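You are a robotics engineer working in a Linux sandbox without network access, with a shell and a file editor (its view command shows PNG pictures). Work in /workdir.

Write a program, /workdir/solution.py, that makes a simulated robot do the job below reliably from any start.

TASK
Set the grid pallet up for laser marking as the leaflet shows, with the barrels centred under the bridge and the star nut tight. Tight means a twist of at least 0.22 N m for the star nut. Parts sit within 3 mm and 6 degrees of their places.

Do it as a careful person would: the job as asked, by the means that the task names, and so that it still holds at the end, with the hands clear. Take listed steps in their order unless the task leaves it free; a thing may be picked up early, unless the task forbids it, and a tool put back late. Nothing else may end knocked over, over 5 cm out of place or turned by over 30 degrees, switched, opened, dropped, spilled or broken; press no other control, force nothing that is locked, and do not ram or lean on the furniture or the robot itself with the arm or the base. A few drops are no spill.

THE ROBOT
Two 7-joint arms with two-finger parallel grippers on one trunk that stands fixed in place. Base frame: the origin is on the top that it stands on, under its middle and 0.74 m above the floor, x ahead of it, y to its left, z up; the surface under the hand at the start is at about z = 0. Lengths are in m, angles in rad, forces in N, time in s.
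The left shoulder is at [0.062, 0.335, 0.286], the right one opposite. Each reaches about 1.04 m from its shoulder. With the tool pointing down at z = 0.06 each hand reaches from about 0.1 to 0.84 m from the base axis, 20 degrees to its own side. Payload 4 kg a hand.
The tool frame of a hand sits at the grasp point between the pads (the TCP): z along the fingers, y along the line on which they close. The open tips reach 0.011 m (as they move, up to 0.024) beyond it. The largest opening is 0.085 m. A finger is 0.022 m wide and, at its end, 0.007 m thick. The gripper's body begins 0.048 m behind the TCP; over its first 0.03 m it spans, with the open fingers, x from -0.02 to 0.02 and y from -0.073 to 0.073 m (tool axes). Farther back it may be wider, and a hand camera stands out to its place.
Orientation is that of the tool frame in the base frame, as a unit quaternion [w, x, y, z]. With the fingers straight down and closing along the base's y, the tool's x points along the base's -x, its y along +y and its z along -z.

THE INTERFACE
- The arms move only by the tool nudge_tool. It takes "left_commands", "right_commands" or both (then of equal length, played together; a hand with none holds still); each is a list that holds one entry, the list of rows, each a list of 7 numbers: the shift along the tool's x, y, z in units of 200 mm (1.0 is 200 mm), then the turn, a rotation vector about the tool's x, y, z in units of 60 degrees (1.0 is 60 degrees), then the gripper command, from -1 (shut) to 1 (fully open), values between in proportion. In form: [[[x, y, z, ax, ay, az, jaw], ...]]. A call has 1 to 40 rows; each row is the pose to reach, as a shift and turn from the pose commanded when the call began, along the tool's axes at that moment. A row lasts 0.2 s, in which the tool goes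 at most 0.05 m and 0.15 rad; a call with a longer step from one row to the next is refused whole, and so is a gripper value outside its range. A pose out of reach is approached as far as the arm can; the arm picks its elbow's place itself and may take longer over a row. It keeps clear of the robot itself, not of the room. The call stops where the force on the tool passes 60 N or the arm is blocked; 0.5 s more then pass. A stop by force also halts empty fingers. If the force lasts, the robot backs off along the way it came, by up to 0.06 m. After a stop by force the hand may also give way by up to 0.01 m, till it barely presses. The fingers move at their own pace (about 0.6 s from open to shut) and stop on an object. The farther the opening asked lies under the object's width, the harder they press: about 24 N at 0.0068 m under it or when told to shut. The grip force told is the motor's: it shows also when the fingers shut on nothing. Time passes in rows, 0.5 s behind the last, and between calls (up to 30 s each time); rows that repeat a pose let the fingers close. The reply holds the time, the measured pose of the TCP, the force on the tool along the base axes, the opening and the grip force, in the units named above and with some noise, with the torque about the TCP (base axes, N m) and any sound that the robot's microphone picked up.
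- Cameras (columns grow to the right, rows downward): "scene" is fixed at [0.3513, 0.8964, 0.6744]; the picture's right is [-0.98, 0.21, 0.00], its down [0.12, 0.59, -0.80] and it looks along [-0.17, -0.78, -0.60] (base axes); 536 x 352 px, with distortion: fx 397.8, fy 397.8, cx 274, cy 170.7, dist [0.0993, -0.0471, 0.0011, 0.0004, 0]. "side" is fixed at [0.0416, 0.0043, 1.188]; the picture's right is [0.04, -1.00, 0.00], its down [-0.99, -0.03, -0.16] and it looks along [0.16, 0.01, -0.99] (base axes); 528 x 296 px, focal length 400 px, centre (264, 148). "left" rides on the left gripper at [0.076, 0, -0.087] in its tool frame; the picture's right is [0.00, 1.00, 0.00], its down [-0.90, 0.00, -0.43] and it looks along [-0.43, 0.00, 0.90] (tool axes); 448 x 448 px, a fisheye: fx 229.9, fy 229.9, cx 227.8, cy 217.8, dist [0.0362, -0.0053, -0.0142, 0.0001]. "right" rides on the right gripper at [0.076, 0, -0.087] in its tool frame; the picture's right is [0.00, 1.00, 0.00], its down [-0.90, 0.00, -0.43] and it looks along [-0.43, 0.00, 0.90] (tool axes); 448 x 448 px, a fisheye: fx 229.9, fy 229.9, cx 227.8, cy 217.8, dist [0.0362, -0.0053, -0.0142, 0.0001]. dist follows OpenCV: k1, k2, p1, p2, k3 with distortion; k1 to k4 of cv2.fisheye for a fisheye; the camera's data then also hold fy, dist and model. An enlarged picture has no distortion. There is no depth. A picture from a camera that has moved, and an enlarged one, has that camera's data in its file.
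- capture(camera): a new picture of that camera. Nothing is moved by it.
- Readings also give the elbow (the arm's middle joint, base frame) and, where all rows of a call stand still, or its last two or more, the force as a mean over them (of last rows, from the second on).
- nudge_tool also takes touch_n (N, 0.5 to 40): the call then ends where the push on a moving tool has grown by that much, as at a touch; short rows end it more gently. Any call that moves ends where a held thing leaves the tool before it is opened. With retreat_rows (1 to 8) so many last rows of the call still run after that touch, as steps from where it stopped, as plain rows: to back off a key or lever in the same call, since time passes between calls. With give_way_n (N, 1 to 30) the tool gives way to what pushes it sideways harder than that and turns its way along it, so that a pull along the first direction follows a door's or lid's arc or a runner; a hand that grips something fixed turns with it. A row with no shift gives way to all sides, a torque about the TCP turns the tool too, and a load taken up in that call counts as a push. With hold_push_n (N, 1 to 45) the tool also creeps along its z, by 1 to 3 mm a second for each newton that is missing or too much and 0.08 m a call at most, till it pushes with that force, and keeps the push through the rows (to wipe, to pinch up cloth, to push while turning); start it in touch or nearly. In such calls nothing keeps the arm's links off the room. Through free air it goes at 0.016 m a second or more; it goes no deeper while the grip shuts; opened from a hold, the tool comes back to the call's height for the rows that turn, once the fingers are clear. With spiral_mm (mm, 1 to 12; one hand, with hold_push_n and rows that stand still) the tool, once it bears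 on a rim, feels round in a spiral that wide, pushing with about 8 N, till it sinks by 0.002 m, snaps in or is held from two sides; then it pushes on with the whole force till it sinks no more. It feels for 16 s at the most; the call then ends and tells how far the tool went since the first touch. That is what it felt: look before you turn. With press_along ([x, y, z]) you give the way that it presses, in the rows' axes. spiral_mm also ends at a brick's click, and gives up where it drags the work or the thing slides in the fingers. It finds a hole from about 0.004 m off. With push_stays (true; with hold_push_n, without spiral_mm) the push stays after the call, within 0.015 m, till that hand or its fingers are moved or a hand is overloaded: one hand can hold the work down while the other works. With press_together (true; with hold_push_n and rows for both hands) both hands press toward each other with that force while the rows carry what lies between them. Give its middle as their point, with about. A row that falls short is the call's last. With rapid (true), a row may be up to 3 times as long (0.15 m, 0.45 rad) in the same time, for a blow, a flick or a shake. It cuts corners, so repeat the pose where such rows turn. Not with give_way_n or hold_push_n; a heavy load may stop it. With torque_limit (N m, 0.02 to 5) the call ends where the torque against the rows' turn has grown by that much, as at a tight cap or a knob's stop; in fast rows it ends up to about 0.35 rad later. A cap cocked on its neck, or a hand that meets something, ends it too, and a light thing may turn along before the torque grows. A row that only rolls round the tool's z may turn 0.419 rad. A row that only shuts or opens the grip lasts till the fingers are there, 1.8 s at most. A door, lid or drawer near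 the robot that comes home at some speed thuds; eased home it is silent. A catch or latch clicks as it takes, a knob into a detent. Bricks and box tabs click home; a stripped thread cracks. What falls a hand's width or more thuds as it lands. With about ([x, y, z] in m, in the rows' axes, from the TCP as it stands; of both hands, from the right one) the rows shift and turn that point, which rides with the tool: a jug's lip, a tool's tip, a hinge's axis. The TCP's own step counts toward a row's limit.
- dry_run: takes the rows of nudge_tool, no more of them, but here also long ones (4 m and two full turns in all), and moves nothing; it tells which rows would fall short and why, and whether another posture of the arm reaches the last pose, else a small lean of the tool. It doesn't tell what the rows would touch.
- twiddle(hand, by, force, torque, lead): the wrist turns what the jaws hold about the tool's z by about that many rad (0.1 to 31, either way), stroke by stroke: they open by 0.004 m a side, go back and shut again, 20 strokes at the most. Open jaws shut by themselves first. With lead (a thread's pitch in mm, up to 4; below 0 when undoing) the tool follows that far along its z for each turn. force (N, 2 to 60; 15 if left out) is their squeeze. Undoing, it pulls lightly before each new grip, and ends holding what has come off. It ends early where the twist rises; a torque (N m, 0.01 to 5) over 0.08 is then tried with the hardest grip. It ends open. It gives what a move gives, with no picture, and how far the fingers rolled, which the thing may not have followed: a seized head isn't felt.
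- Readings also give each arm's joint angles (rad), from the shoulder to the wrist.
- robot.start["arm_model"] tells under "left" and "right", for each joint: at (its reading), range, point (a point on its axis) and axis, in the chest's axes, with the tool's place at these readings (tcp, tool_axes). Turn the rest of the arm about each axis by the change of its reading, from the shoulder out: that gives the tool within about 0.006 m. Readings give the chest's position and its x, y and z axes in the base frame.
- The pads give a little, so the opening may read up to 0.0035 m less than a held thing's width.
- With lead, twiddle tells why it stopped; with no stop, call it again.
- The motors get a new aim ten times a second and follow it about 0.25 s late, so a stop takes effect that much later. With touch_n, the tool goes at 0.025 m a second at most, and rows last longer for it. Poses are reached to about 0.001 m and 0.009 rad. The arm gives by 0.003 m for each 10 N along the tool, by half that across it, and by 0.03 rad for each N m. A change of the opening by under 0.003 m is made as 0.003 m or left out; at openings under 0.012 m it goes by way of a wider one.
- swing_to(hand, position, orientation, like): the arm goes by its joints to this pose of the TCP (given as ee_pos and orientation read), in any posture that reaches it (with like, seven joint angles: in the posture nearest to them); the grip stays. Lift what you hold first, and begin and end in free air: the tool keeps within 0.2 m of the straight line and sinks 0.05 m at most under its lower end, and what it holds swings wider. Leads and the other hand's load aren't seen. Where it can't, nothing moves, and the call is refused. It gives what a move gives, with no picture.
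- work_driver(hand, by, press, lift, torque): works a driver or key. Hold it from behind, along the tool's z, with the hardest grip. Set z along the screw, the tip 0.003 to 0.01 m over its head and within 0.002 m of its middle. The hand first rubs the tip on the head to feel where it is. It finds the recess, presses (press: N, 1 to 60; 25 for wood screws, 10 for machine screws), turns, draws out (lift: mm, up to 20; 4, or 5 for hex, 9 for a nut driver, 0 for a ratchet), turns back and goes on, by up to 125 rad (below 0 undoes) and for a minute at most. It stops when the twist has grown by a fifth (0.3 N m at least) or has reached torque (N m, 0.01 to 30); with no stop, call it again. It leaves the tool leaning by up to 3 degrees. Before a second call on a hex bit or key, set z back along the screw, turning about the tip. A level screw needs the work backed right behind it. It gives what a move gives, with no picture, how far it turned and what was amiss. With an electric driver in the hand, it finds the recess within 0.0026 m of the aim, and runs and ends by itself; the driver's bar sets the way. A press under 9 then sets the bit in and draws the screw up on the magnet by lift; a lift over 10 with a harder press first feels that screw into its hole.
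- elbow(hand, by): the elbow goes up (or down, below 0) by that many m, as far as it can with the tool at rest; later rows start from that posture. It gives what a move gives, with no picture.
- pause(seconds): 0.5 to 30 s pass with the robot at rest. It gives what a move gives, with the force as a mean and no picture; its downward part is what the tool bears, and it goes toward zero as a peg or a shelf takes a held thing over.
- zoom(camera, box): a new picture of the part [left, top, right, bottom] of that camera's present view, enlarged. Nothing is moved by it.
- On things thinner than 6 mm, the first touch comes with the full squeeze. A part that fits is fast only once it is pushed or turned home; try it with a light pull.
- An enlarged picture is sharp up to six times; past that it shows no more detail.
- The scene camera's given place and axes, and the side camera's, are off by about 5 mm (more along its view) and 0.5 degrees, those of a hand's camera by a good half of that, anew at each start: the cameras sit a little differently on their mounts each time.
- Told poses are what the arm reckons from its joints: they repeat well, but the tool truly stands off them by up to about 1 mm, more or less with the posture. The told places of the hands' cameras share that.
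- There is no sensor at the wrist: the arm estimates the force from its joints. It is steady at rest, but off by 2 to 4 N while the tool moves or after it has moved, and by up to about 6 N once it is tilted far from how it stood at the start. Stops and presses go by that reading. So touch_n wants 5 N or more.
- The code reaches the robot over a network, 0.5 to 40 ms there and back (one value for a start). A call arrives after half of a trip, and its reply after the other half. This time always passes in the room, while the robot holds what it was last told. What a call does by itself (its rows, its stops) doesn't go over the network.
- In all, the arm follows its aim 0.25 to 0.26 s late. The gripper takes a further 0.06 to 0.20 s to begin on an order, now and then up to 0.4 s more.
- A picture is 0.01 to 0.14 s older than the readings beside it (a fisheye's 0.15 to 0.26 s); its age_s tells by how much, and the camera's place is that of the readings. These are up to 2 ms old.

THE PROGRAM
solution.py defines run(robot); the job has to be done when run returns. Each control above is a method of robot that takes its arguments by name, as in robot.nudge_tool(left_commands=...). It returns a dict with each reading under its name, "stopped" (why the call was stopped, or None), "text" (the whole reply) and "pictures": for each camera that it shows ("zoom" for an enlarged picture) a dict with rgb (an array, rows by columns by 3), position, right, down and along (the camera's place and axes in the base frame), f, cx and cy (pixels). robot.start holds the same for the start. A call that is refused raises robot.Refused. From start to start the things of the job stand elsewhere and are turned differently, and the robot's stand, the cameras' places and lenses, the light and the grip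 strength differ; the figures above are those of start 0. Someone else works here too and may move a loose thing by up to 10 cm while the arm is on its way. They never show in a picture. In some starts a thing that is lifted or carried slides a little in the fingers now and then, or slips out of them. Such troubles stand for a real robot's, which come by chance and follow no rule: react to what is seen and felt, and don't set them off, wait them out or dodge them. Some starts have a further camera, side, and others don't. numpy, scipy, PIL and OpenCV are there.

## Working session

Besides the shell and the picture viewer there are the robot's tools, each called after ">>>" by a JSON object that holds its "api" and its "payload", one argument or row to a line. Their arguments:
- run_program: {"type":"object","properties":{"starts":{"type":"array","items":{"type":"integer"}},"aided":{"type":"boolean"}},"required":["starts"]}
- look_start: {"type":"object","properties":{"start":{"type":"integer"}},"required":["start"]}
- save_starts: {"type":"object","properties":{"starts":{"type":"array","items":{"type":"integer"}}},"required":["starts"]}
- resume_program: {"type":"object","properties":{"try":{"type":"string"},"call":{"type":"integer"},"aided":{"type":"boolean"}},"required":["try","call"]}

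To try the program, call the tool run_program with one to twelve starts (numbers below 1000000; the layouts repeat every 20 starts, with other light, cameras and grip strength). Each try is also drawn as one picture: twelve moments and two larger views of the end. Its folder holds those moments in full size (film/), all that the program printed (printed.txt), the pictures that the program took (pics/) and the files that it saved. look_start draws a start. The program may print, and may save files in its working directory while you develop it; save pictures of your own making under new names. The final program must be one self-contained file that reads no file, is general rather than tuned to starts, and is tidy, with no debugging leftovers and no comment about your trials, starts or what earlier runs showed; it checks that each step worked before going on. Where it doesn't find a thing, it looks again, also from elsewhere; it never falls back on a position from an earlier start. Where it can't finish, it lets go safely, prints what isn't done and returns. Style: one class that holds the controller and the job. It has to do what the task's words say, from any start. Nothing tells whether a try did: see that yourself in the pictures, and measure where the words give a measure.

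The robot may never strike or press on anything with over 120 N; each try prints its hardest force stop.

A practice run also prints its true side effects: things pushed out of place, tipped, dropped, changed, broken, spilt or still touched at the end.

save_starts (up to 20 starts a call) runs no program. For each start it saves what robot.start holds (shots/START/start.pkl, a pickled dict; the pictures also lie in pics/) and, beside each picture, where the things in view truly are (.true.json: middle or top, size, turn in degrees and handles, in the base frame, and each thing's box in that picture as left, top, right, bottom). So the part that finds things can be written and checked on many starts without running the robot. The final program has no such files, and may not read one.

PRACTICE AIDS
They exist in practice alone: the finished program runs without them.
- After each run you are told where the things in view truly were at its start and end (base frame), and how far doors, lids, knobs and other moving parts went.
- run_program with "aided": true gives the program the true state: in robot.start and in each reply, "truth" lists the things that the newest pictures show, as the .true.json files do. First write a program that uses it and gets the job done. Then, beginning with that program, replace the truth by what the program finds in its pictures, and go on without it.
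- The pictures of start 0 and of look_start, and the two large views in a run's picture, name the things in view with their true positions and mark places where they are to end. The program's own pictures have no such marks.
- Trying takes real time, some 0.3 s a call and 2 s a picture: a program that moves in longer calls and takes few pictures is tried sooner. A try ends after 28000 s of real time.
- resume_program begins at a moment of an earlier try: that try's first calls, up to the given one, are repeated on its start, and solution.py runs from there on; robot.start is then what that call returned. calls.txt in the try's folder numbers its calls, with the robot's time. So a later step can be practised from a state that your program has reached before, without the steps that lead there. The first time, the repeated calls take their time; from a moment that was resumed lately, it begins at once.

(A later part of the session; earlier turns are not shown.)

```bash
cd /workdir && cat src/d_job.py
```

```text
# ----------------------------------------------------------------------------------------- job

CRUISE = 0.16                   # height of the TCP on its way over the bench
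OPEN = 0.085
STEEP_LEANS = [0.6, -0.6, 0.79, -0.79, 0.97, -0.97]         # of the hand, for a quarter turn of a part
LEANS = [0.0, 0.12, -0.12, 0.25, -0.25, 0.4, -0.4, 0.7, -0.7, 0.87, -0.87, *STEEP_LEANS]
LOOKOUTS = [(0.0, 0.36), (-0.6, 0.42), (-1.15, 0.3), (1.1, 0.3)]            # outward bearing and radius
LOOK_YAWS = (0.0, 1.2, -1.2)    # how the cameras are turned there in the first and in further rounds
GRID_VIEWS = [(-1.9, 0.22), (-1.2, 0.115), (1.9, 0.115), (1.2, 0.22),       # yaw and height
              (0.6, 0.16), (-0.6, 0.16), (-1.6, 0.16), (1.6, 0.16)]
SHIFTS = [(0, 0), (0, 0.002), (0, 0.006), (0.007, 0.001), (-0.007, 0.001)]  # of a grip: aside and up
HOPELESS = 30.0                 # the cost of a move that is not worth trying
WIDELY = 0.016                  # how far from its place a part is sought that may have been moved
BENCH = (0.33, 0.55)            # how far from its middle things may lie
TWIST = 0.33                    # N m on the star nut, half as much again as the job asks


def hover(pose):
    """Where the hand stands to look at what it takes or has left at this pose."""
    return shift(z=0.035) @ pose @ shift(z=-0.04)


def lifted(pose, height):
    return shift(z=max(height - pose[2, 3], 0.0)) @ pose


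def close_to(a, b, distance, angle):
    step = step_between(a, b)
    return np.linalg.norm(step[:3]) < distance and np.linalg.norm(step[3:]) < angle


def paced(way, pace):
    """Poses along a way, at most `pace` apart, and closer together at both ends."""
    steps = np.array([step_between(a, b) for a, b in zip(way, way[1:])])
    rows = np.r_[0, np.cumsum(np.maximum(np.linalg.norm(steps[:, :3], axis=1) / pace,
                                         np.linalg.norm(steps[:, 3:], axis=1) / 0.125) + 1e-6)]
    count = int(rows[-1]) + 3
    speed = np.minimum(np.minimum(np.arange(count), np.arange(count)[::-1]) + 1, 3)
    places = np.interp(np.cumsum(speed) / speed.sum() * rows[-1], rows, np.arange(len(way)))
    legs = np.minimum(places.astype(int), len(steps) - 1)
    return [way[leg] @ twist(steps[leg] * (place - leg)) for leg, place in zip(legs, places)]


def lean_of(pose):
    return np.arctan2(-pose[2, 0], -pose[2, 2])


def upright_for(grip, goals):
    """The goals, without repeats, at which a hand that holds a part so has its fingers down."""
    poses = goals @ grip
    usable = np.flatnonzero((poses[:, 2, 2] < -0.55) & (np.abs(poses[:, 2, 1]) < 0.05))
    return goals[usable[np.unique(poses[usable, :3, :3].round(2).reshape(-1, 9), True, axis=0)[1]]]


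def shallow(kind, grip, width):
    """How much deeper the finger tips have to go lest they ride up over the thin tag."""
    return max(apply(grip, (0, 0, tip_reach(width)))[2] + 0.002, 0.0) if kind is TAG else 0.0


def middle_of(thing):
    return apply(thing.pose, thing.kind.middle)


def around(kind, pose):
    """Points that frame a part at this pose."""
    return apply(pose, (kind.corners - kind.middle) * 1.2 + kind.middle)


class PalletJob:
    """Drives the two arms and sets the pallet up."""

    def __init__(self, robot):
        self.robot = robot
        self.readings = dict(robot.start)
        model = robot.start["arm_model"]
        axes = [*model["left"]["point"][1::2], model["left"]["tcp"]]
        self.links = np.linalg.norm(np.diff(axes, axis=0), axis=1)
        self.shoulder = {hand: np.add([*model[hand]["point"][0][:2], 0],
                                      robot.start["chest position"]) for hand in HANDS}
        self.opening = {hand: OPEN for hand in HANDS}
        # boxes of the stand and the arms' bases, later also of the leaflet and the wall
        self.tall = [rod((0, 0, 0), (0, 0, 0.05), 0.05), rod((0, 0, 0.09), (-0.16, 0, 0.73), 0.025),
                     (shift(-0.012, 0, 0.085), (0.088, 0.03, 0.01), 0.0)]
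        self.tall += [rod(point * (1, 1, 0), point, 0.052) for point in self.shoulder.values()]
        self.sight = {}             # the TCP in the axes of each hand's camera
        self.correction = {hand: np.eye(4) for hand in HANDS}     # of the told camera pose
        self.gain = {hand: np.ones(3) for hand in HANDS}          # white balance
        self.first_views = {hand: self.picture(hand, dict(robot.start["pictures"][hand]))
                            for hand in HANDS}
        self.centre = None          # of the bench
        self.pallet = {}            # its pose, as each hand finds it
        self.by_tint = None         # its holes, from the bluest ring to the reddest
        self.low = []               # boxes of the pallet, its stud, the rack and the tray
        self.keep_out = [rod(point * (1, 1, 0), point, 0.064)      # where no loose part can lie
                         for point in self.shoulder.values()]
        self.things = []
        self.held = None
        self.doubts = []            # places that were searched closely, with the kind sought
        self.shaken = False         # whether what lies on the pallet needs another look

    # ------------------------------------------------------------------------------------ arms

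    def call(self, control, **arguments):
        """Works a control of the arms; gives why it was stopped or refused, or else an empty text."""
        try:
            self.readings.update(getattr(self.robot, control)(**arguments))
        except self.robot.Refused:
            return "refused"
        return self.readings["stopped"] or ""

    def tool(self, hand):
        pose = shift(*self.readings[hand + "_ee_pos"])
        pose[:3, :3] = Rotation.from_quat(np.roll(self.readings[hand + "_orientation"], -1)).as_matrix()
        return pose

    def wrist(self, pose):
        return pose[:3, 3] - self.links[2] * pose[:3, 2]

    def posture(self, hand, pose):
        """Bearing, lift, bend and the three wrist angles that give this pose with the elbow up."""
        upper, fore, _ = self.links
        reach = self.wrist(pose) - self.shoulder[hand]
        bend = np.arccos(np.clip((reach @ reach - upper ** 2 - fore ** 2) / (2 * upper * fore), -1, 1))
        bearing = np.arctan2(reach[1], reach[0])
        lift = (np.arctan2(np.hypot(*reach[:2]), reach[2])
                - np.arctan2(fore * np.sin(bend), upper + fore * np.cos(bend)))
        rest = turn("y", -lift - bend) @ turn("z", -bearing) @ pose @ turn("z", np.pi)
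        return np.array([bearing, lift, bend, np.arctan2(rest[1, 2], rest[0, 2]),
                         np.arccos(rest[2, 2]), np.arctan2(rest[2, 1], -rest[2, 0])])

    def joint_room(self, hand, pose):
        """How far the joint nearest to the end of its range is from it."""
        _, _, bend, roll, pitch, spin = self.posture(hand, pose)
        return min(2.5 - bend, bend - 0.3, 2.0 - pitch, pitch - 0.15, 2.9 - abs(roll), 2.9 - abs(spin))

    def elbow(self, hand, pose):
        bearing, lift = self.posture(hand, pose)[:2]
        return self.shoulder[hand] + apply(turn("z", bearing) @ turn("y", lift), (0, 0, self.links[0]))

    def arm_rods(self, hand, pose):
        elbow, wrist = self.elbow(hand, pose), self.wrist(pose)
        return [rod(self.shoulder[hand], elbow, 0.055), rod(elbow, wrist, 0.055),
                rod(wrist, pose[:3, 3], 0.1)]

    def on_bench(self, but=None):
        """Boxes of all that lies on the bench."""
        return self.low + [box for thing in self.things if thing is not but and thing is not self.held
                           for box in boxes_of(thing.kind, thing.pose)]

    def obstacles(self, hand, but=None):
        """What this hand must keep clear of while the other one is parked."""
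        parked = self.arm_rods(OTHER[hand], self.lookout(OTHER[hand], -1))
        return packed(self.tall + parked + self.on_bench(but))

    def balls(self, hand):
        """Balls in the tool frame that fill the hand and the part in it."""
        if not self.held:
            return hand_balls(self.opening[hand])
        kind = self.held.kind
        grid = itertools.product(*[np.linspace(-half, half, int(half / 0.008) + 2) for half in kind.half])
        load = apply(np.linalg.inv(self.held.grip), kind.middle + np.array(list(grid)))
        return np.vstack([hand_balls(self.held.width), np.c_[load, np.zeros(len(load))]])

    def gaps(self, hand, poses, balls, obstacles):
        """Room left between each obstacle, the bench last, and the hand and forearm at these poses."""
        centres = []
        for pose in poses:
            centres += [apply(pose, balls[:, :3]),
                        np.linspace(self.wrist(pose), self.elbow(hand, pose), 4)]
        centres = np.vstack(centres)
        radii = np.tile(np.r_[balls[:, 3], np.full(4, 0.05)], len(poses))
        room = box_distance(centres, obstacles) - 1.3 * radii[:, None]
        return np.r_[room.min(axis=0), (centres[:, 2] - 1.5 * radii)[radii > 0.01].min()]

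    def lookout(self, hand, index):
        """A pose high over the bench; the last of them is the hand's parking place."""
        bearing, radius = LOOKOUTS[index]
        bearing *= SIDE[hand]
        x, y = self.shoulder[hand][:2] + radius * np.array([np.cos(bearing), np.sin(bearing)])
        return hand_pose((x, y, 0.3), bearing)

    def swing(self, hand, pose):
        """Goes to a pose by the joints, which brings the elbow up; tells whether there was a way."""
        bearing, lift, bend, roll, pitch, spin = self.posture(hand, pose)
        side = SIDE[hand]
        return not self.call(
            "swing_to", hand=hand, position=pose[:3, 3].tolist(),
            orientation=np.roll(Rotation.from_matrix(pose[:3, :3]).as_quat(), 1).tolist(),
            like=[-side * bearing, lift, 0.0, bend, side * roll, pitch, side * spin])

    def follow(self, hand, poses, **options):
        """Plays poses as rows; tells whether they ran to their end."""
        for first in range(0, len(poses), 40):
            tool, batch = self.tool(hand), poses[first:first + 40]
            rows = [[*(step_between(tool, pose) / np.repeat([0.2, np.pi / 3], 3)).tolist(),
                     2 * self.opening[hand] / OPEN - 1] for pose in batch]
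            stopped = self.call("nudge_tool", **{hand + "_commands": [rows]}, **options)
            if stopped or not close_to(self.tool(hand), batch[-1], 0.006, 0.05):
                return False
        return True

    def slide(self, hand, goal, pace=0.02, **options):
        """Goes straight to a pose, by `pace` a row."""
        start = self.tool(hand)
        step = step_between(start, goal)
        count = int(max(np.linalg.norm(step[:3]) / pace, np.linalg.norm(step[3:]) / 0.1)) + 1
        return self.follow(hand, start @ twist(np.linspace(0, step, count + 1)[1:]), **options)

    def settle(self, hand, goal, within=0.0003):
        """Goes to a pose nearby and works off what the sticking joints miss it by."""
        self.slide(hand, goal, 0.01)
        for tries in range(12):
            tool = self.tool(hand)
            miss = step_between(tool, goal)
            if max(apart(tool, goal), 0.06 * np.linalg.norm(miss[3:])) < within * (1 + tries / 12):
                break
            self.follow(hand, [tool @ twist(0.6 * miss)])

    def lower(self, hand, height, pace, force):
        """Goes straight down to a height, or until it meets this force; gives the way left."""
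        tool = self.tool(hand)
        self.slide(hand, shift(z=height - tool[2, 3]) @ tool, pace, touch_n=force)
        return self.tool(hand)[2, 3] - height

    def set_jaws(self, hand, width):
        self.opening[hand] = min(width, OPEN)
        self.follow(hand, [self.tool(hand)] * 2)

    def arc(self, hand, start, goal, inward):
        """Poses round the shoulder from one pose to another, bowed inward."""
        def polar(pose):
            x, y, _ = self.wrist(pose) - self.shoulder[hand]
            bearing = np.arctan2(y, x)
            return bearing, np.hypot(x, y), heading(turn("z", -bearing) @ pose), lean_of(pose)

        ends, poses = np.array([polar(start), polar(goal)]), []
        for share in np.linspace(0, 1, 25)[1:-1]:
            bearing, radius, yaw, lean = ends[0] + share * (ends[1] - ends[0])
            radius = max(radius - min(2 * np.sin(np.pi * share), 1.0) * inward, min(radius, 0.27))
            wrist = self.shoulder[hand] + (radius * np.cos(bearing), radius * np.sin(bearing), 0)
            pose = hand_pose(wrist, bearing + yaw, lean) @ shift(z=self.links[2])
            poses.append(shift(z=-pose[2, 3]) @ pose)
        return [start, *poses, goal]

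    def raised(self, hand, way, least):
        """The way at such heights that the hand and its load pass over all that lies on the bench."""
        balls, heights = self.balls(hand), []
        bench = packed(self.on_bench() + [(shift(z=-1), (2, 2, 1.02), 0.0)])
        for pose in way:
            pose = lifted(pose, least)
            while (box_distance(apply(pose, balls[:, :3]), bench).min(axis=1) - balls[:, 3]).min() < 0.018:
                pose = shift(z=0.005) @ pose
            heights.append(pose[2, 3])
        along = np.r_[0, np.cumsum([apart(a, b) for a, b in zip(way, way[1:])])]
        slopes = np.array(heights) - 0.6 * np.maximum(np.abs(along - along[:, None]) - 0.03, 0)
        return [lifted(pose, height) for pose, height in zip(way, slopes.max(axis=1))]

    def route(self, hand, goal, floors):
        """The way to a pose, no lower than one of these heights, that leaves room enough."""
        start, obstacles, best = self.tool(hand), self.obstacles(hand), (-np.inf, [])
        for least, inward in itertools.product(floors, (0, 0.06, 0.14, -0.08)):
            if best[0] > 0.01 or close_to(lifted(start, 1), lifted(goal, 1), 0.015, 0.2):
                break
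            way = self.raised(hand, self.arc(hand, start, goal, inward), least)
            room = min(self.gaps(hand, way[1:-1], self.balls(hand), obstacles).min(),
                       0.02 + min(self.joint_room(hand, pose) for pose in way) / 5)
            best = max(best, (room - 0.01 * least, way), key=lambda option: option[0])
        return [start, *best[1], goal]

    def travel(self, hand, goal):
        """Rises, goes round what is in the way and comes down to a pose; tells whether it got there.

        Where the arm falls short or its shoulder winds up, it backs off, unwinds at its parking
        place and tries a higher way, at last by its joints.
        """
        other, home = OTHER[hand], self.lookout(hand, -1)
        if apart(self.tool(other), self.lookout(other, -1)) > 0.02 and self.pallet:
            self.park(other)
        pace = 0.024 if self.held else 0.036
        lowest = [0.04, CRUISE] if self.held else [CRUISE]
        for attempt, floors in enumerate((lowest + [0.24, 0.32], [0.24, 0.32], [0.3])):
            if attempt:
                self.slide(hand, lifted(self.tool(hand) @ shift(z=-0.03), 0.2))
< truncated lines 285-595 >
...ts(self, hand, thing, rest):
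        """Poses for a part to rest so on the bare mat, where it is easy to get at, turned all round."""
        points = np.array([(x, self.centre[1] + y, 0.015)
                           for x in np.arange(0.12, 0.53, 0.02) for y in np.arange(-0.46, 0.47, 0.02)])
        room = box_distance(points, self.obstacles(hand, but=thing)).min(axis=1) - max(thing.kind.half)
        reach = np.abs(np.hypot(*(points - self.shoulder[hand])[:, :2].T) - 0.44)
        merit = (np.minimum(room, 0.06) - np.maximum(reach - 0.14, 0)
                 - 0.05 * np.hypot(*(points - middle_of(thing))[:, :2].T))
        spot = shift(*points[merit.argmax(), :2])
        return [spot @ turn("z", yaw) @ rest for yaw in np.arange(16) * np.pi / 8]

    def next_move(self, thing, step):
        """The plan that takes a part to its place, or else to the mat, nearer to upright if it can."""
        kind, options = thing.kind, []
        obstacles = {hand: self.obstacles(hand, but=thing) for hand in HANDS}
        nearer = {hand: self.free_spots(hand, thing, kind.rests[max(thing.turns - 1, 0)]) for hand in HANDS}
        if thing.flat and not thing.turns:
            plan = self.plan(thing, {hand: [self.pallet[hand] @ step.place] for hand in HANDS},
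                             obstacles, kind.jaws[:1], LEANS[:1] if kind is NUT else LEANS)
            plan.step = step
            options.append((plan.cost - 4 * step.tries, plan))
        if not options or options[0][0] > 2:
            plan = self.plan(thing, nearer, obstacles, kind.jaws)
            options.append((plan.cost, plan))
        if thing.turns and options[0][0] > 8:       # it may first go where the turn comes easier
            spots = np.vstack([self.free_spots(hand, thing, thing.rest)[::2] for hand in HANDS])
            onward = np.array([self.plan(loose_part(kind, spot), nearer, obstacles, kind.jaws,
                                         STEEP_LEANS).cost for spot in spots])
            easy = dict.fromkeys(HANDS, spots[onward < onward.min() + 1])
            plan = self.plan(thing, easy, obstacles, kind.jaws)
            options.append((plan.cost + onward.min() + 2, plan))
        options = [option for option in options if option[1].cost < HOPELESS]
        return min(options, key=lambda option: option[0], default=(0, None))[1]

    # -------------------------------------------------------------------------------- handling

    def holds(self, hand, width):
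        return -0.005 < self.readings[hand + "_width"] - width < 0.003

    def take(self, thing, step):
        """Goes to a part, measures it and grips it; gives the plan for it, or None."""
        kind, measured = thing.kind, None
        sure, thing.sure = thing.sure, False
        for _ in range(5):
            plan = self.next_move(thing, step)
            if plan is None:
                self.lose(thing)
                return None
            hand, above = plan.hand, hover(plan.pick)
            if measured == hand and close_to(self.tool(hand), above, 0.02, 0.4):
                break
            self.opening[hand] = min(plan.width + 0.03, OPEN)
            if not self.travel(hand, above):
                return None
            measured = hand
            if not self.measure(thing, [self.look(hand, around(kind, thing.pose))]) and not sure:
                self.lose(thing)
                return None
        self.opening[hand] = plan.opening
        top = apply(thing.pose, kind.corners)[:, 2].max()
        self.settle(hand, shift(z=np.clip(top - plan.pick[2, 3] + 0.034, 0.012, 0.06)) @ plan.pick, 0.0006)
        deeper = min(shallow(kind, plan.grip, plan.width), 0.004)
        if self.lower(hand, plan.pick[2, 3] - deeper, 0.003, 8) < 0.003 + deeper:
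            self.set_jaws(hand, 0.0)
            thing.grip, thing.width = plan.grip @ np.linalg.inv(plan.pick) @ self.tool(hand), plan.width
            if self.holds(hand, plan.width):
                self.held, thing.hand = thing, hand
                self.measure_grip(hand, lifted=False)
                return plan
            self.set_jaws(hand, plan.opening)
        self.slide(hand, shift(z=0.04) @ self.tool(hand))
        self.lose(thing)
        return None

    def measure_grip(self, hand, lifted=True):
        """Sees how the held part sits in the fingers; once lifted, it may have slid and tilted."""
        tool, thing = self.tool(hand), self.held
        expected = tool @ np.linalg.inv(thing.grip)
        corners = around(thing.kind, expected)
        picture = self.look(hand, np.vstack([corners, corners - (0, 0, 0.008 * lifted)]))
        pads = shift(*apply(tool, (0, 0, tip_reach(thing.width) - 0.006))) @ turn("z", heading(tool))
        span, trust = (0.003, 0.002, 0, 0, 0, 0), (0.003, 0.002, 0.0001, 0.002, 0.002, 0.005)
        if lifted:
            span, trust = (0.004, 0.001, 0.008, 0, 0.15, 0), (0.0005, 0.001, 0.003, 0.002, 0.015, 0.005)
        pose, share = fit([picture], thing.kind, expected, pads, span, trust)
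        if share > 0.3:
            thing.grip = np.linalg.inv(pose) @ tool

    def measure_goal(self, hand, goal):
        """Where a goal on the pallet is, by the holes that the camera sees round the held part."""
        pallet = self.pallet[hand]
        near = HOLES[np.hypot(*(apply(pallet, HOLES) - goal[:3, 3])[:, :2].T) < 0.07]
        picture = self.look(hand, apply(pallet, near))
        picture.blinds += boxes_of(self.held.kind, self.tool(hand) @ np.linalg.inv(self.held.grip))
        picture.blinds += [box for thing in self.things if thing.placed
                           for box in boxes_of(thing.kind, thing.pose)]
        seen, share = fit([picture], PALLET, pallet, shift(*goal[:3, 3]), (0.002, 0.002, 0, 0, 0, 0),
                          (0.002, 0.002, 0.001, 0.003, 0.003, 0.01))
        return seen @ np.linalg.inv(pallet) @ goal if share > 0.3 else goal

    def set_down(self, hand, goal, step=None):
        """Carries the held part over a goal and lowers it by touch; tells whether it got there."""
        thing, rims = self.held, step.rims if step else []
        entry = max(rims, default=0.005)
        slack = 0.01 if thing.kind is NUT else min(rims, default=0.016) / 2
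        self.slide(hand, shift(z=0.02) @ self.tool(hand), 0.008)
        above = shift(z=entry + 0.02) @ goal @ thing.grip
        if not (self.holds(hand, thing.width) and self.travel(hand, above)):
            return False
        for _ in range(3):
            if not self.holds(hand, thing.width):
                break
            self.measure_grip(hand)
            seen = self.measure_goal(hand, goal) if step else goal
            seat = seen @ thing.grip
            self.settle(hand, shift(z=entry + 0.006) @ seat, 0.0003 if step else 0.001)
            if not self.holds(hand, thing.width):
                break
            over = self.lower(hand, seat[2, 3] - 0.008, 0.002, 6) - 0.008
            if over > slack and all(abs(over - rim) > 0.005 for rim in rims):
                over = self.lower(hand, seat[2, 3] - 0.008, 0.002, 14) - 0.008
            elif over > slack:
                tool = self.tool(hand)
                self.follow(hand, [tool] * 2, hold_push_n=10, spiral_mm=3,
                            press_along=(-tool[2, :3]).tolist())
                over = self.lower(hand, seat[2, 3] - 0.008, 0.002, 6) - 0.008
            if over < slack:
                vars(thing).update(vars(loose_part(thing.kind, seen)))
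                return self.holds(hand, thing.width)
            self.slide(hand, shift(z=entry + 0.02 - over) @ self.tool(hand), 0.005)
        return False

    def let_go(self, hand):
        """Opens the fingers as far as there is room and backs off to look."""
        tool, thing = self.tool(hand), self.held
        opening = self.cost(hand, tool, thing.width, (0.012, 0.006), self.obstacles(hand))[1]
        self.set_jaws(hand, opening or thing.width + 0.006)
        self.held = None
        self.slide(hand, shift(z=0.035) @ tool, 0.01)
        self.opening[hand] = min(thing.width + 0.03, OPEN)
        self.slide(hand, hover(tool))

    def lay_aside(self, hand):
        """Sets the held part down on the mat, as low as the fingers allow; tells whether it got there."""
        thing, obstacles = self.held, self.obstacles(hand)
        spots = variants(thing.kind, self.free_spots(hand, thing, thing.rest))
        for height in (0.0, 0.004, 0.008, 0.014):
            _, goal = self.best_release(hand, thing.grip, thing.width, shift(z=height) @ spots, obstacles)
            if goal is not None:
                return self.set_down(hand, goal)
        return False

    def recover(self, hand, goal):
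        """Looks for the part that has left the fingers: at its goal if that is near, else all round."""
        thing, tool = self.held, self.tool(hand)
        self.held, self.shaken = None, True
        self.slide(hand, lifted(tool, CRUISE))
        self.opening[hand] = OPEN
        vars(thing).update(vars(loose_part(thing.kind, goal)))
        point = middle_of(thing)
        if (thing.kind is NUT or apart(tool, goal @ thing.grip) > 0.04 or not self.examine(thing)
                or np.linalg.norm(middle_of(thing) - point) > 0.002):
            self.lose(thing, tool[:3, 3])

    def tighten(self, hand):
        """Screws the held nut down until its twist rises to the torque asked, and lets go of it."""
        nut = self.held
        tight = any("torque" in self.call("twiddle", hand=hand, by=31, torque=TWIST, lead=1.25)
                    for _ in range(5))
        turned = self.tool(hand) @ np.linalg.inv(nut.grip)
        nut.pose = shift(*nut.pose[:3, 3]) @ turn("z", heading(turned))
        self.let_go(hand)
        pictures = self.look_about(middle_of(nut), CRUISE + 0.02, around(NUT, nut.pose))
        seen, share = refit(pictures, NUT, nut.pose, 0.003, 0.007)
        if not tight or share < 0.3 or seen[2, 3] - nut.pose[2, 3] > 0.003:
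            raise RuntimeError("the star nut could not be screwed down tight")

    # ------------------------------------------------------------------------------- the steps

    def steps(self):
        """The leaflet's steps. rims are the heights over its place at which a part may catch."""
        blue, red = self.by_tint[:2], self.by_tint[-2:]
        vee, nest = (shift(*pair.mean(axis=0)) @ turn("z", np.arctan2(*(pair[1] - pair[0])[1::-1]))
                     for pair in (red, blue))
        stud = apply(self.pallet["left"], red.mean(axis=0))
        self.low.append(rod(stud, (*stud[:2], STUD_TOP - 0.004), 0.004))
        steps = [(PIN, shift(*hole) @ shift(z=-SOCKET), [SOCKET]) for hole in (*red, *blue)]
        steps += [(VEE, vee, [STUD_TOP - TOP, 0.018]), (NEST, nest, [0.018]),
                  (TAG, nest @ shift(z=0.022), [0.005, 0.002])]
        steps += [(BARREL, vee @ shift(x, 0, 0.033) @ turn("z", np.pi / 2), []) for x in (0.03, -0.03)]
        steps += [(BRIDGE, vee @ shift(z=0.033), [STUD_TOP - TOP - 0.042]),
                  (NUT, vee @ shift(z=0.052), [STUD_TOP - TOP - 0.052])]
        return [SimpleNamespace(kind=kind, place=place, rims=rims, thing=None, tries=0, rounds=0)
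                for kind, place, rims in steps]

    def sits(self, thing, step):
        """Whether a part lies well within what the job allows of its place."""
        miss = step_between(self.pallet["left"] @ step.place @ shift(*thing.kind.middle),
                            thing.pose @ shift(*thing.kind.middle))
        askew = abs(np.sin(heading(thing.pose) - heading(self.pallet["left"] @ step.place)))
        return (not thing.turns and np.hypot(*miss[:2]) < 0.0023 and abs(miss[2]) < 0.004
                and (askew < 0.07 or thing.kind.period < np.pi))

    def work_on(self, step):
        """Brings a step one move nearer to being done."""
        kind = step.kind
        loose = [thing for thing in self.things if thing.kind is kind and not thing.placed]
        if not loose:
            self.seek(kind, self.look_round(LOOK_YAWS[step.rounds % len(LOOK_YAWS)]), self.centre, BENCH)
            step.rounds += 1
            return
        thing = loose[0]
        if kind is not NUT and self.sits(thing, step):
            step.thing, thing.placed = thing, True
            return
        plan = self.take(thing, step)
        if plan is None:
            return
        hand, there = plan.hand, self.set_down(plan.hand, plan.goal, plan.step)
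        if there and plan.step and kind is NUT:
            self.tighten(hand)
            step.thing = thing
        elif there or self.holds(hand, thing.width) and self.lay_aside(hand):
            self.let_go(hand)
            if not (self.measure(thing, [self.look(hand, around(kind, thing.pose))], 0.004)
                    or self.examine(thing)):
                self.lose(thing)
        elif self.holds(hand, thing.width):
            raise RuntimeError(f"the {kind.name} cannot be set down")
        else:
            self.recover(hand, plan.goal)

    def review(self, steps):
        """Looks again at the parts that merely lie in their places, and reopens the steps of strays."""
        steps = [step for step in steps if step.thing and step.kind in (TAG, BARREL, BRIDGE)]
        self.shaken = False
        if not steps:
            return
        points = np.vstack([around(step.kind, step.thing.pose) for step in steps])
        pictures = self.look_about((points.min(axis=0) + points.max(axis=0)) / 2, CRUISE, points)
        for step in steps:
            thing = step.thing
            if not (self.measure(thing, pictures, WIDELY) and self.sits(thing, step)):
                if not (self.examine(thing) and self.sits(thing, step)):
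                    step.thing, thing.placed = None, False
                    self.lose(thing)

    def run(self):
        steps = []
        try:
            self.find_bench()
            steps = self.steps()
            while not all(step.thing for step in steps):
                step = next(step for step in steps if not step.thing)
                step.tries += 1
                if step.tries > 14:
                    raise RuntimeError(f"the {step.kind.name} could not be put in its place")
                self.work_on(step)
                if self.shaken or step is steps[-3] and step.thing:
                    self.review(steps)
        except (RuntimeError, ValueError, self.robot.Refused) as trouble:
            missing = [step.kind.name for step in steps if not step.thing]
            print(f"Not done: {trouble}. Still to be set up: {', '.join(missing) or 'everything'}.")
        self.withdraw()

    def withdraw(self):
        """Lets go of what is still held and takes the hands clear."""
        if self.held:
            hand = self.held.hand
            if self.holds(hand, self.held.width) and not self.lay_aside(hand):
                self.lower(hand, 0.0, 0.005, 6)
            self.let_go(hand)
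        for hand in HANDS:
            self.park(hand)


def run(robot):
    PalletJob(robot).run()
```

```bash
cd /workdir && sed -n 278,600p src/d_job.py
```

```text
        if apart(self.tool(other), self.lookout(other, -1)) > 0.02 and self.pallet:
            self.park(other)
        pace = 0.024 if self.held else 0.036
        lowest = [0.04, CRUISE] if self.held else [CRUISE]
        for attempt, floors in enumerate((lowest + [0.24, 0.32], [0.24, 0.32], [0.3])):
            if attempt:
                self.slide(hand, lifted(self.tool(hand) @ shift(z=-0.03), 0.2))
                if self.follow(hand, paced(self.route(hand, home, floors), pace)):
                    self.swing(hand, home)
            if attempt == 2 and not self.swing(hand, lifted(goal, 0.3)):
                break
            if self.follow(hand, paced(self.route(hand, goal, floors), pace)):
                if attempt or np.abs(self.readings[hand + "_joint angles"][:3]).max() < 2.7:
                    return True
            if self.held and not self.holds(hand, self.held.width):
                break
        return False

    def park(self, hand):
        self.travel(hand, self.lookout(hand, -1))

    # --------------------------------------------------------------------------------- looking

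    def picture(self, hand, data, aim=None):
        """A picture with its camera's true pose and colours, and with what blocks its view."""
        if "tool" not in data:
            data["tool"], data["width"] = self.tool(hand), self.readings[hand + "_width"]
        pose, tcp = np.eye(4), data["tool"][:3, 3]
        pose[:3, :3] = np.c_[data["right"], data["down"], data["along"]]
        sight = self.sight.setdefault(hand, (tcp - data["position"]) @ pose[:3, :3])
        pose[:3, 3] = tcp - pose[:3, :3] @ sight
        rgb = np.float32(data["rgb"] * self.gain[hand])
        distance = pose[2, 3] if aim is None else np.linalg.norm(aim - pose[:3, 3])
        return SimpleNamespace(
            hand=hand, data=data, rgb=rgb, maps=colour_maps(rgb, distance / data["f"]), f=data["f"],
            cx=data["cx"], cy=data["cy"], fisheye=data["dist"] if data.get("model") == "fisheye" else None,
            pose=pose @ self.correction[hand],
            blinds=finger_boxes(data["tool"], data["width"]) + self.tall)

    def look(self, hand, points=None):
        """A picture of the hand's camera, enlarged round the points if there are any."""
        self.call("pause", seconds=0.5)
        if points is None:
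            return self.picture(hand, dict(self.robot.capture(camera=hand)["pictures"][hand]))
        view = self.first_views[hand]
        pixels = project(view, apply(view.data["tool"] @ np.linalg.inv(self.tool(hand)), points))
        size = np.array(view.rgb.shape[1::-1]) - 1
        low, high = np.clip(pixels.min(axis=0), 0, size), np.clip(pixels.max(axis=0), 0, size)
        half = np.clip(max(high - low) / 2 + 8, 38, 150)
        middle = np.clip((low + high) / 2, half, size - half)
        box = [int(value) for value in (*(middle - half), *(middle + half))]
        data = dict(self.robot.zoom(camera=hand, box=box)["pictures"]["zoom"])
        return self.picture(hand, data, points.mean(axis=0))

    def screened(self, pictures, point, but=None):
        """The pictures, with the known things near a point added to what blocks their view."""
        boxes = self.on_bench(but)
        near = box_distance(np.array([point]), packed(boxes))[0] < 0.12
        boxes = [(shift(z=-0.0015) @ pose, *size) for pose, *size in itertools.compress(boxes, near)]
        return [SimpleNamespace(**{**vars(picture), "blinds": picture.blinds + boxes})
                for picture in pictures]

    def look_round(self, yaw):
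        """Pictures of the whole bench, with the cameras turned by a yaw but for the parking places."""
        pictures = []
        for hand in HANDS:
            self.opening[hand] = OPEN
            for index in range(len(LOOKOUTS)):
                turned = turn("z", SIDE[hand] * yaw if index < len(LOOKOUTS) - 1 else 0)
                self.travel(hand, self.lookout(hand, index) @ turned)
                pictures.append(self.look(hand))
        return pictures

    def look_about(self, point, height, points=None):
        """Pictures of one place from three sides, taken from as near to it as a hand gets."""
        options = []
        for hand in HANDS:
            x, y = point[:2] - self.shoulder[hand][:2]
            bearing, obstacles = np.arctan2(y, x), self.obstacles(hand)
            for radius in np.arange(0.3, 0.75, 0.02):
                above = apply(turn("z", bearing), (radius, 0, height)) + self.shoulder[hand] * (1, 1, 0)
                poses = [hand_pose(above, bearing + yaw) @ shift(0.03) for yaw in (-1.9, 0.0, 1.9)]
                room = min(self.gaps(hand, poses, hand_balls(OPEN), obstacles).min() - 0.005,
                           min(self.joint_room(hand, pose) for pose in poses))
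                options.append((abs(radius - np.hypot(x, y)) + 0.05 * radius + 100 * max(-room, 0),
                                hand, poses))
        _, hand, poses = min(options, key=lambda option: option[0])
        self.opening[hand] = OPEN
        if self.posture(hand, self.tool(hand))[5] * self.posture(hand, poses[0])[5] < 0:
            poses.reverse()
        pictures = []
        for pose in poses:
            self.travel(hand, pose)
            pictures.append(self.look(hand, points))
        return pictures

    def find_bench(self):
        """Finds the pallet, the leaflet and the parts, and calibrates the cameras."""
        for hand in HANDS:
            self.swing(hand, self.lookout(hand, 0))
        pictures = []
        for yaw in LOOK_YAWS:
            pictures += self.look_round(yaw)
            places = search(pictures, PALLET, PALLET.rests, (0.35, 0.0), (0.3, 0.5), 0.003)
            if places:
                break
        else:
            raise RuntimeError("the pallet was not found")
        pallet = places[0][1]
        x, y = pallet[:2, 3]
        self.centre = x - 0.04, y
        for picture in pictures:
            picture.blinds += boxes_of(PALLET, pallet)
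        self.tall.append((shift(x + 0.375, y, 0.5), (0.02, 1.0, 0.5), 0.0))      # the wall
        for _, leaflet in search(pictures, LEAFLET, [np.eye(4)], (x + 0.2, y), (0.15, 0.5), 0.003)[:1]:
            self.tall.append((leaflet @ turn("y", 0.5) @ shift(z=0.15), (0, 0.21, 0.15), 0.003))
            self.keep_out.append((leaflet @ shift(0.105), (0.1, 0.232, 0.08), 0.0))
        self.low += boxes_of(PALLET, pallet)
        for hand in HANDS[::-1]:
            self.calibrate(hand, pallet)
        self.low = boxes_of(PALLET, self.pallet["left"])
        pictures = [self.picture(picture.hand, picture.data) for picture in pictures]
        for kind in (RACK, TRAY):
            for _, pose in search(pictures, kind, kind.rests, self.centre, BENCH, 0.003):
                if self.vacant(kind, pose):
                    self.low += boxes_of(kind, pose)
                    self.keep_out += boxes_of(kind, shift(z=0.003) @ pose)
                    break
        for kind, count in KIT:
            places = search(pictures, kind, [shift(z=kind.stand) @ kind.rests[0]], self.centre, BENCH)
            places.sort(key=lambda place: -place[0] - 0.4 * mat_round(pictures, kind, place[1]))
            for _, pose in places:
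                if count and self.vacant(kind, pose):
                    self.things.append(loose_part(kind, pose))
                    count -= 1

    def calibrate(self, hand, pallet):
        """Looks at the hole grid from several sides for the camera's true pose and the pallet's."""
        bearing = np.arctan2(*(pallet[:3, 3] - self.shoulder[hand])[1::-1])
        views = []
        for yaw, height in GRID_VIEWS:
            self.travel(hand, hand_pose((*pallet[:2, 3], height), bearing + yaw) @ shift(-0.04))
            picture = self.look(hand, apply(pallet, HOLES * (1.1, 1.1, 1)))
            seen, share = fit([picture], PALLET, pallet, pallet, (0.014, 0.014, 0, 0, 0, 0.06),
                              (0.02, 0.02, 0.02, 0.03, 0.03, 0.1))
            if share > 0.35:
                views.append((picture, seen))
            if len(views) == 4:
                break
        if len(views) < 2:
            raise RuntimeError("the pallet's holes could not be made out")

        def misses(guess):
            grid = apply(shift(*guess[6:8]) @ turn("z", guess[8]), HOLES)
            result = [guess[:3] / 0.004, guess[3:6] / 0.006]
            for picture, seen in views:
                camera = picture.pose @ twist(guess[:6])
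                rays = apply(np.linalg.inv(picture.pose) @ seen, HOLES) @ camera[:3, :3].T
                met = camera[:3, 3] + rays * (TOP - camera[2, 3]) / rays[:, 2:]
                result.append((met - grid)[:, :2].ravel() / MM)
            return np.concatenate(result)

        best = least_squares(misses, np.r_[np.zeros(6), pallet[:2, 3], heading(pallet)], x_scale=MM).x
        self.correction[hand] = twist(best[:6])
        self.pallet[hand] = shift(*best[6:8]) @ turn("z", best[8])
        face = np.median([colour_at(picture, apply(seen, HOLES + (0.015, 0.015, 0)))
                          for picture, seen in views], axis=(0, 1))
        self.gain[hand] = face.mean() / face
        rings = np.stack([circle(9, 20, *at) for at in GRID])
        tints = []
        for picture, seen in views:
            red, _, blue = np.moveaxis(colour_at(picture, apply(seen, rings)).mean(axis=1), -1, 0)
            tints.append(np.log(red / blue))
        self.by_tint = HOLES[np.argsort(np.median(tints, axis=0))]

    def vacant(self, kind, pose):
        """Whether a thing could rest here, beside or upon all that is known."""
        middle, bottom = apply(pose, kind.middle), bottom_of(kind, pose)
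        free = box_distance(middle[None], packed(self.keep_out + self.tall + self.on_bench())).min()
        borne = box_distance(np.array([(*middle[:2], bottom)]), packed(self.on_bench())).min()
        return free > min(kind.half) / 2 - 0.002 and (borne < 0.012 or bottom < kind.stand + 0.005)

    def identify(self, kind, point, guesses, again=True):
        """Looks closely at a place; gives the share of a part's edges seen there, and its pose."""
        size = np.linalg.norm(kind.half) + 0.01
        pictures = self.screened(self.look_about(point, 0.125, point + circle(size / MM, 0)), point)
        solid = packed([(shift(z=-0.001) @ pose, *sizes) for pose, *sizes in self.on_bench()])
        options = [locate(pictures, kind, point, solid)]
        options += [refit(pictures, kind, guess, 0.012) for guess in guesses]
        for hole in apply(self.pallet[pictures[0].hand], HOLES) if kind is PIN else []:
            if np.hypot(*(hole - point)[:2]) < 0.012:
                options.append(fit(pictures, PIN, shift(*hole) @ shift(z=-SOCKET), shift(*hole),
                                   np.zeros(6), np.repeat([0.0005, 0.01], 3)))
        share, pose = max(((share * self.vacant(kind, pose), pose) for pose, share in options),
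                          key=lambda option: option[0] + 0.04 * (option[1][2, 2] > 0.9))   # few turn over
        middle = apply(pose, kind.middle)
        if again and share > 0.28 and np.hypot(*(middle - point)[:2]) > 0.02:
            return self.identify(kind, middle, [pose], False)
        return share, pose

    def seek(self, kind, pictures, centre, reach, hint=None):
        """Looks closely at the likeliest places of a missing part in these pictures, and lists it."""
        def near(a, b):
            return np.hypot(*(a - b)[:2]) < 0.02

        rests = [shift(z=height) @ rest for rest in kind.rests for height in {0, kind.stand, 0.02, 0.04}
                 if apply(rest, kind.middle)[2] < 0.025]
        found = [(score + 0.3 * mat_round(pictures, kind, pose) ** 4, apply(pose, kind.middle), pose)
                 for score, pose in search(pictures, kind, rests, centre, reach) if self.vacant(kind, pose)]
        places = []
        for score, point, _ in sorted(found + [(0.6, hint, None)], key=lambda place: -place[0]):
            if point is not None and not any(near(point, other) for _, other in places):
                doubts = sum(sought is kind and near(point, other) for sought, other in self.doubts)
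                places.append((score - 0.15 * doubts, point))
        best = 0.36, None
        for _, point in sorted(places, key=lambda place: -place[0])[:5]:
            self.doubts.append((kind, point))
            guesses = [pose for _, middle, pose in found if near(point, middle)][:6]
            best = max(best, self.identify(kind, point, guesses), key=lambda option: option[0])
            if best[0] > 0.45:
                break
        if best[1] is not None:
            self.things.insert(0, loose_part(kind, best[1]))
            self.things[0].sure = best[0] > 0.45

    def lose(self, thing, point=None):
        """Strikes a part from the list and looks for it where it was thought to be and round a point."""
        self.things = [other for other in self.things if other is not thing]
        point = middle_of(thing) if point is None else point
        self.seek(thing.kind, self.look_about(point, CRUISE), point[:2], (0.18, 0.18), middle_of(thing))

    def measure(self, thing, pictures, span=0.008):
        """Tells whether the pictures show a part about where it was thought to lie, and corrects that."""
        pose, share = refit(self.screened(pictures, middle_of(thing), thing), thing.kind, thing.pose, span)
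        if share > 0.4:
            thing.pose = pose
        return share > 0.4

    def examine(self, thing):
        """Measures a part from three sides."""
        points = around(thing.kind, thing.pose)
        return self.measure(thing, self.look_about(middle_of(thing), CRUISE, points), WIDELY)

    # -------------------------------------------------------------------------------- planning

    def cost(self, hand, pose, width, openings, obstacles):
        """How awkward it is to take or leave a part at this pose, and the best opening for it."""
        way = [pose, shift(z=0.012) @ pose, shift(z=0.035) @ pose, hover(pose),
               lifted(pose, CRUISE), lifted(hover(pose), CRUISE)]
        room = min(self.joint_room(hand, pose) for pose in way[:1] + way[3:])
        if room < 0 or pose[2, 3] + tip_reach(width) * pose[2, 2] - 0.011 * abs(pose[2, 0]) < 0.0005:
            return np.inf, None
        best, shut = (np.inf, None), self.gaps(hand, way[:1], hand_balls(width), obstacles)
        for rank, extra in enumerate(openings):
            opening = min(width + extra, OPEN)
            gaps = np.minimum(self.gaps(hand, way, hand_balls(opening), obstacles), shut)
            crowding = (np.clip(1 - gaps / 0.01, 0, 1) ** 2).sum() + 3000 * max(-gaps.min(), 0)
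            best = min(best, (crowding + 0.4 * rank, opening))
            if crowding < 0.4 or shut.min() < -0.005:
                break
        return best[0] + max(1 - room / 0.4, 0) ** 2, best[1]

    def grips(self, thing, jaws, leans):
        """Ways to hold a part: (cost for being lopsided, tool pose, that pose on the part, width)."""
        kind, up = thing.kind, thing.pose[2, :3]
        shifts = [(aside, higher) for aside, higher in SHIFTS if higher < 0.003 or not kind.rounding]
        for rank, way in enumerate(jaws):
            spots = [spot for spot in way.spots if thing.turns or spot[2] == way.spots[0][2]]
            for axis in way.axes[np.abs(way.axes @ up) < (0.1 if thing.flat else 0.72)]:
                pose = levelled(kind, thing.pose, up - (axis @ up) * axis)
                from_part, (x, y, _) = np.linalg.inv(pose), pose[:3, :3] @ axis
                for spot, lean, (aside, higher) in itertools.product(spots, leans, shifts):
                    point = apply(pose, spot) + aside * np.array([-y, x, 0])
                    point[2] = (max(point[2] - 0.006, 0.0008) + higher
                                + 0.006 * np.cos(lean) + 0.011 * abs(np.sin(lean)))
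                    tool = hand_pose(point, np.arctan2(x, -y), lean)
                    tool = tool @ shift(z=0.006 - tip_reach(way.width))
                    grip = from_part @ tool
                    cost = (3 * abs(lean) + 40 * abs(spot[0]) + 150 * higher + 300 * abs(aside)
                            + 6 * abs(axis @ up) + 0.5 * rank + (500 * shallow(kind, grip, way.width)) ** 2)
                    yield cost, tool, grip, way.width

    def best_release(self, hand, grip, width, goals, obstacles):
        """The cheapest of these poses to bring a part to that is held so: (cost, pose)."""
        best = np.inf, None
        for goal in upright_for(grip, goals):
            pose = goal @ grip
            cost = 0.1 * abs(self.posture(hand, pose)[5]) + abs(lean_of(pose))
            if cost < best[0]:
                cost += self.cost(hand, pose, width, (0.012, 0.006), obstacles)[0]
                best = min(best, (cost, goal), key=lambda option: option[0])
        return best

    def plan(self, thing, goals, obstacles, jaws, leans=LEANS):
        """The cheapest way to move a part to one of the goals; goals and obstacles are for each hand."""
        goals = {hand: variants(thing.kind, goals[hand]) for hand in HANDS}
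        body = packed(boxes_of(thing.kind, np.eye(4)))
        best, limit = SimpleNamespace(cost=HOPELESS), HOPELESS
        for lopsided, pose, grip, width in sorted(self.grips(thing, jaws, leans), key=lambda grip: grip[0]):
            if lopsided > limit:
                break
            palm = np.array([ball for ball in hand_balls(width) if ball[3] > 0.015])
            if (not len(upright_for(grip, goals["left"]))
                    or (box_distance(apply(grip, palm[:, :3]), body).min(axis=1) < palm[:, 3]).any()):
                continue
            for hand in HANDS:
                cost, opening = self.cost(hand, pose, width, (0.02, 0.012, 0.006), obstacles[hand])
                away = step_between(self.tool(hand), hover(pose))
                cost += lopsided + 0.5 * min(np.linalg.norm(away[:3]), 0.6) + 0.1 * np.linalg.norm(away[3:])
                if cost < best.cost:
                    leaving, goal = self.best_release(hand, grip, width, goals[hand], obstacles[hand])
                    if cost + leaving < best.cost:
                        best = SimpleNamespace(cost=cost + leaving, hand=hand, pick=pose, grip=grip,
                                               width=width, opening=opening, goal=goal, step=None)
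                        limit = (lopsided + best.cost) / 2
        return best

    def free_spots(self, hand, thing, rest):
        """Poses for a part to rest so on the bare mat, where it is easy to get at, turned all round."""
        points = np.array([(x, self.centre[1] + y, 0.015)
                           for x in np.arange(0.12, 0.53, 0.02) for y in np.arange(-0.46, 0.47, 0.02)])
        room = box_distance(points, self.obstacles(hand, but=thing)).min(axis=1) - max(thing.kind.half)
        reach = np.abs(np.hypot(*(points - self.shoulder[hand])[:, :2].T) - 0.44)
```

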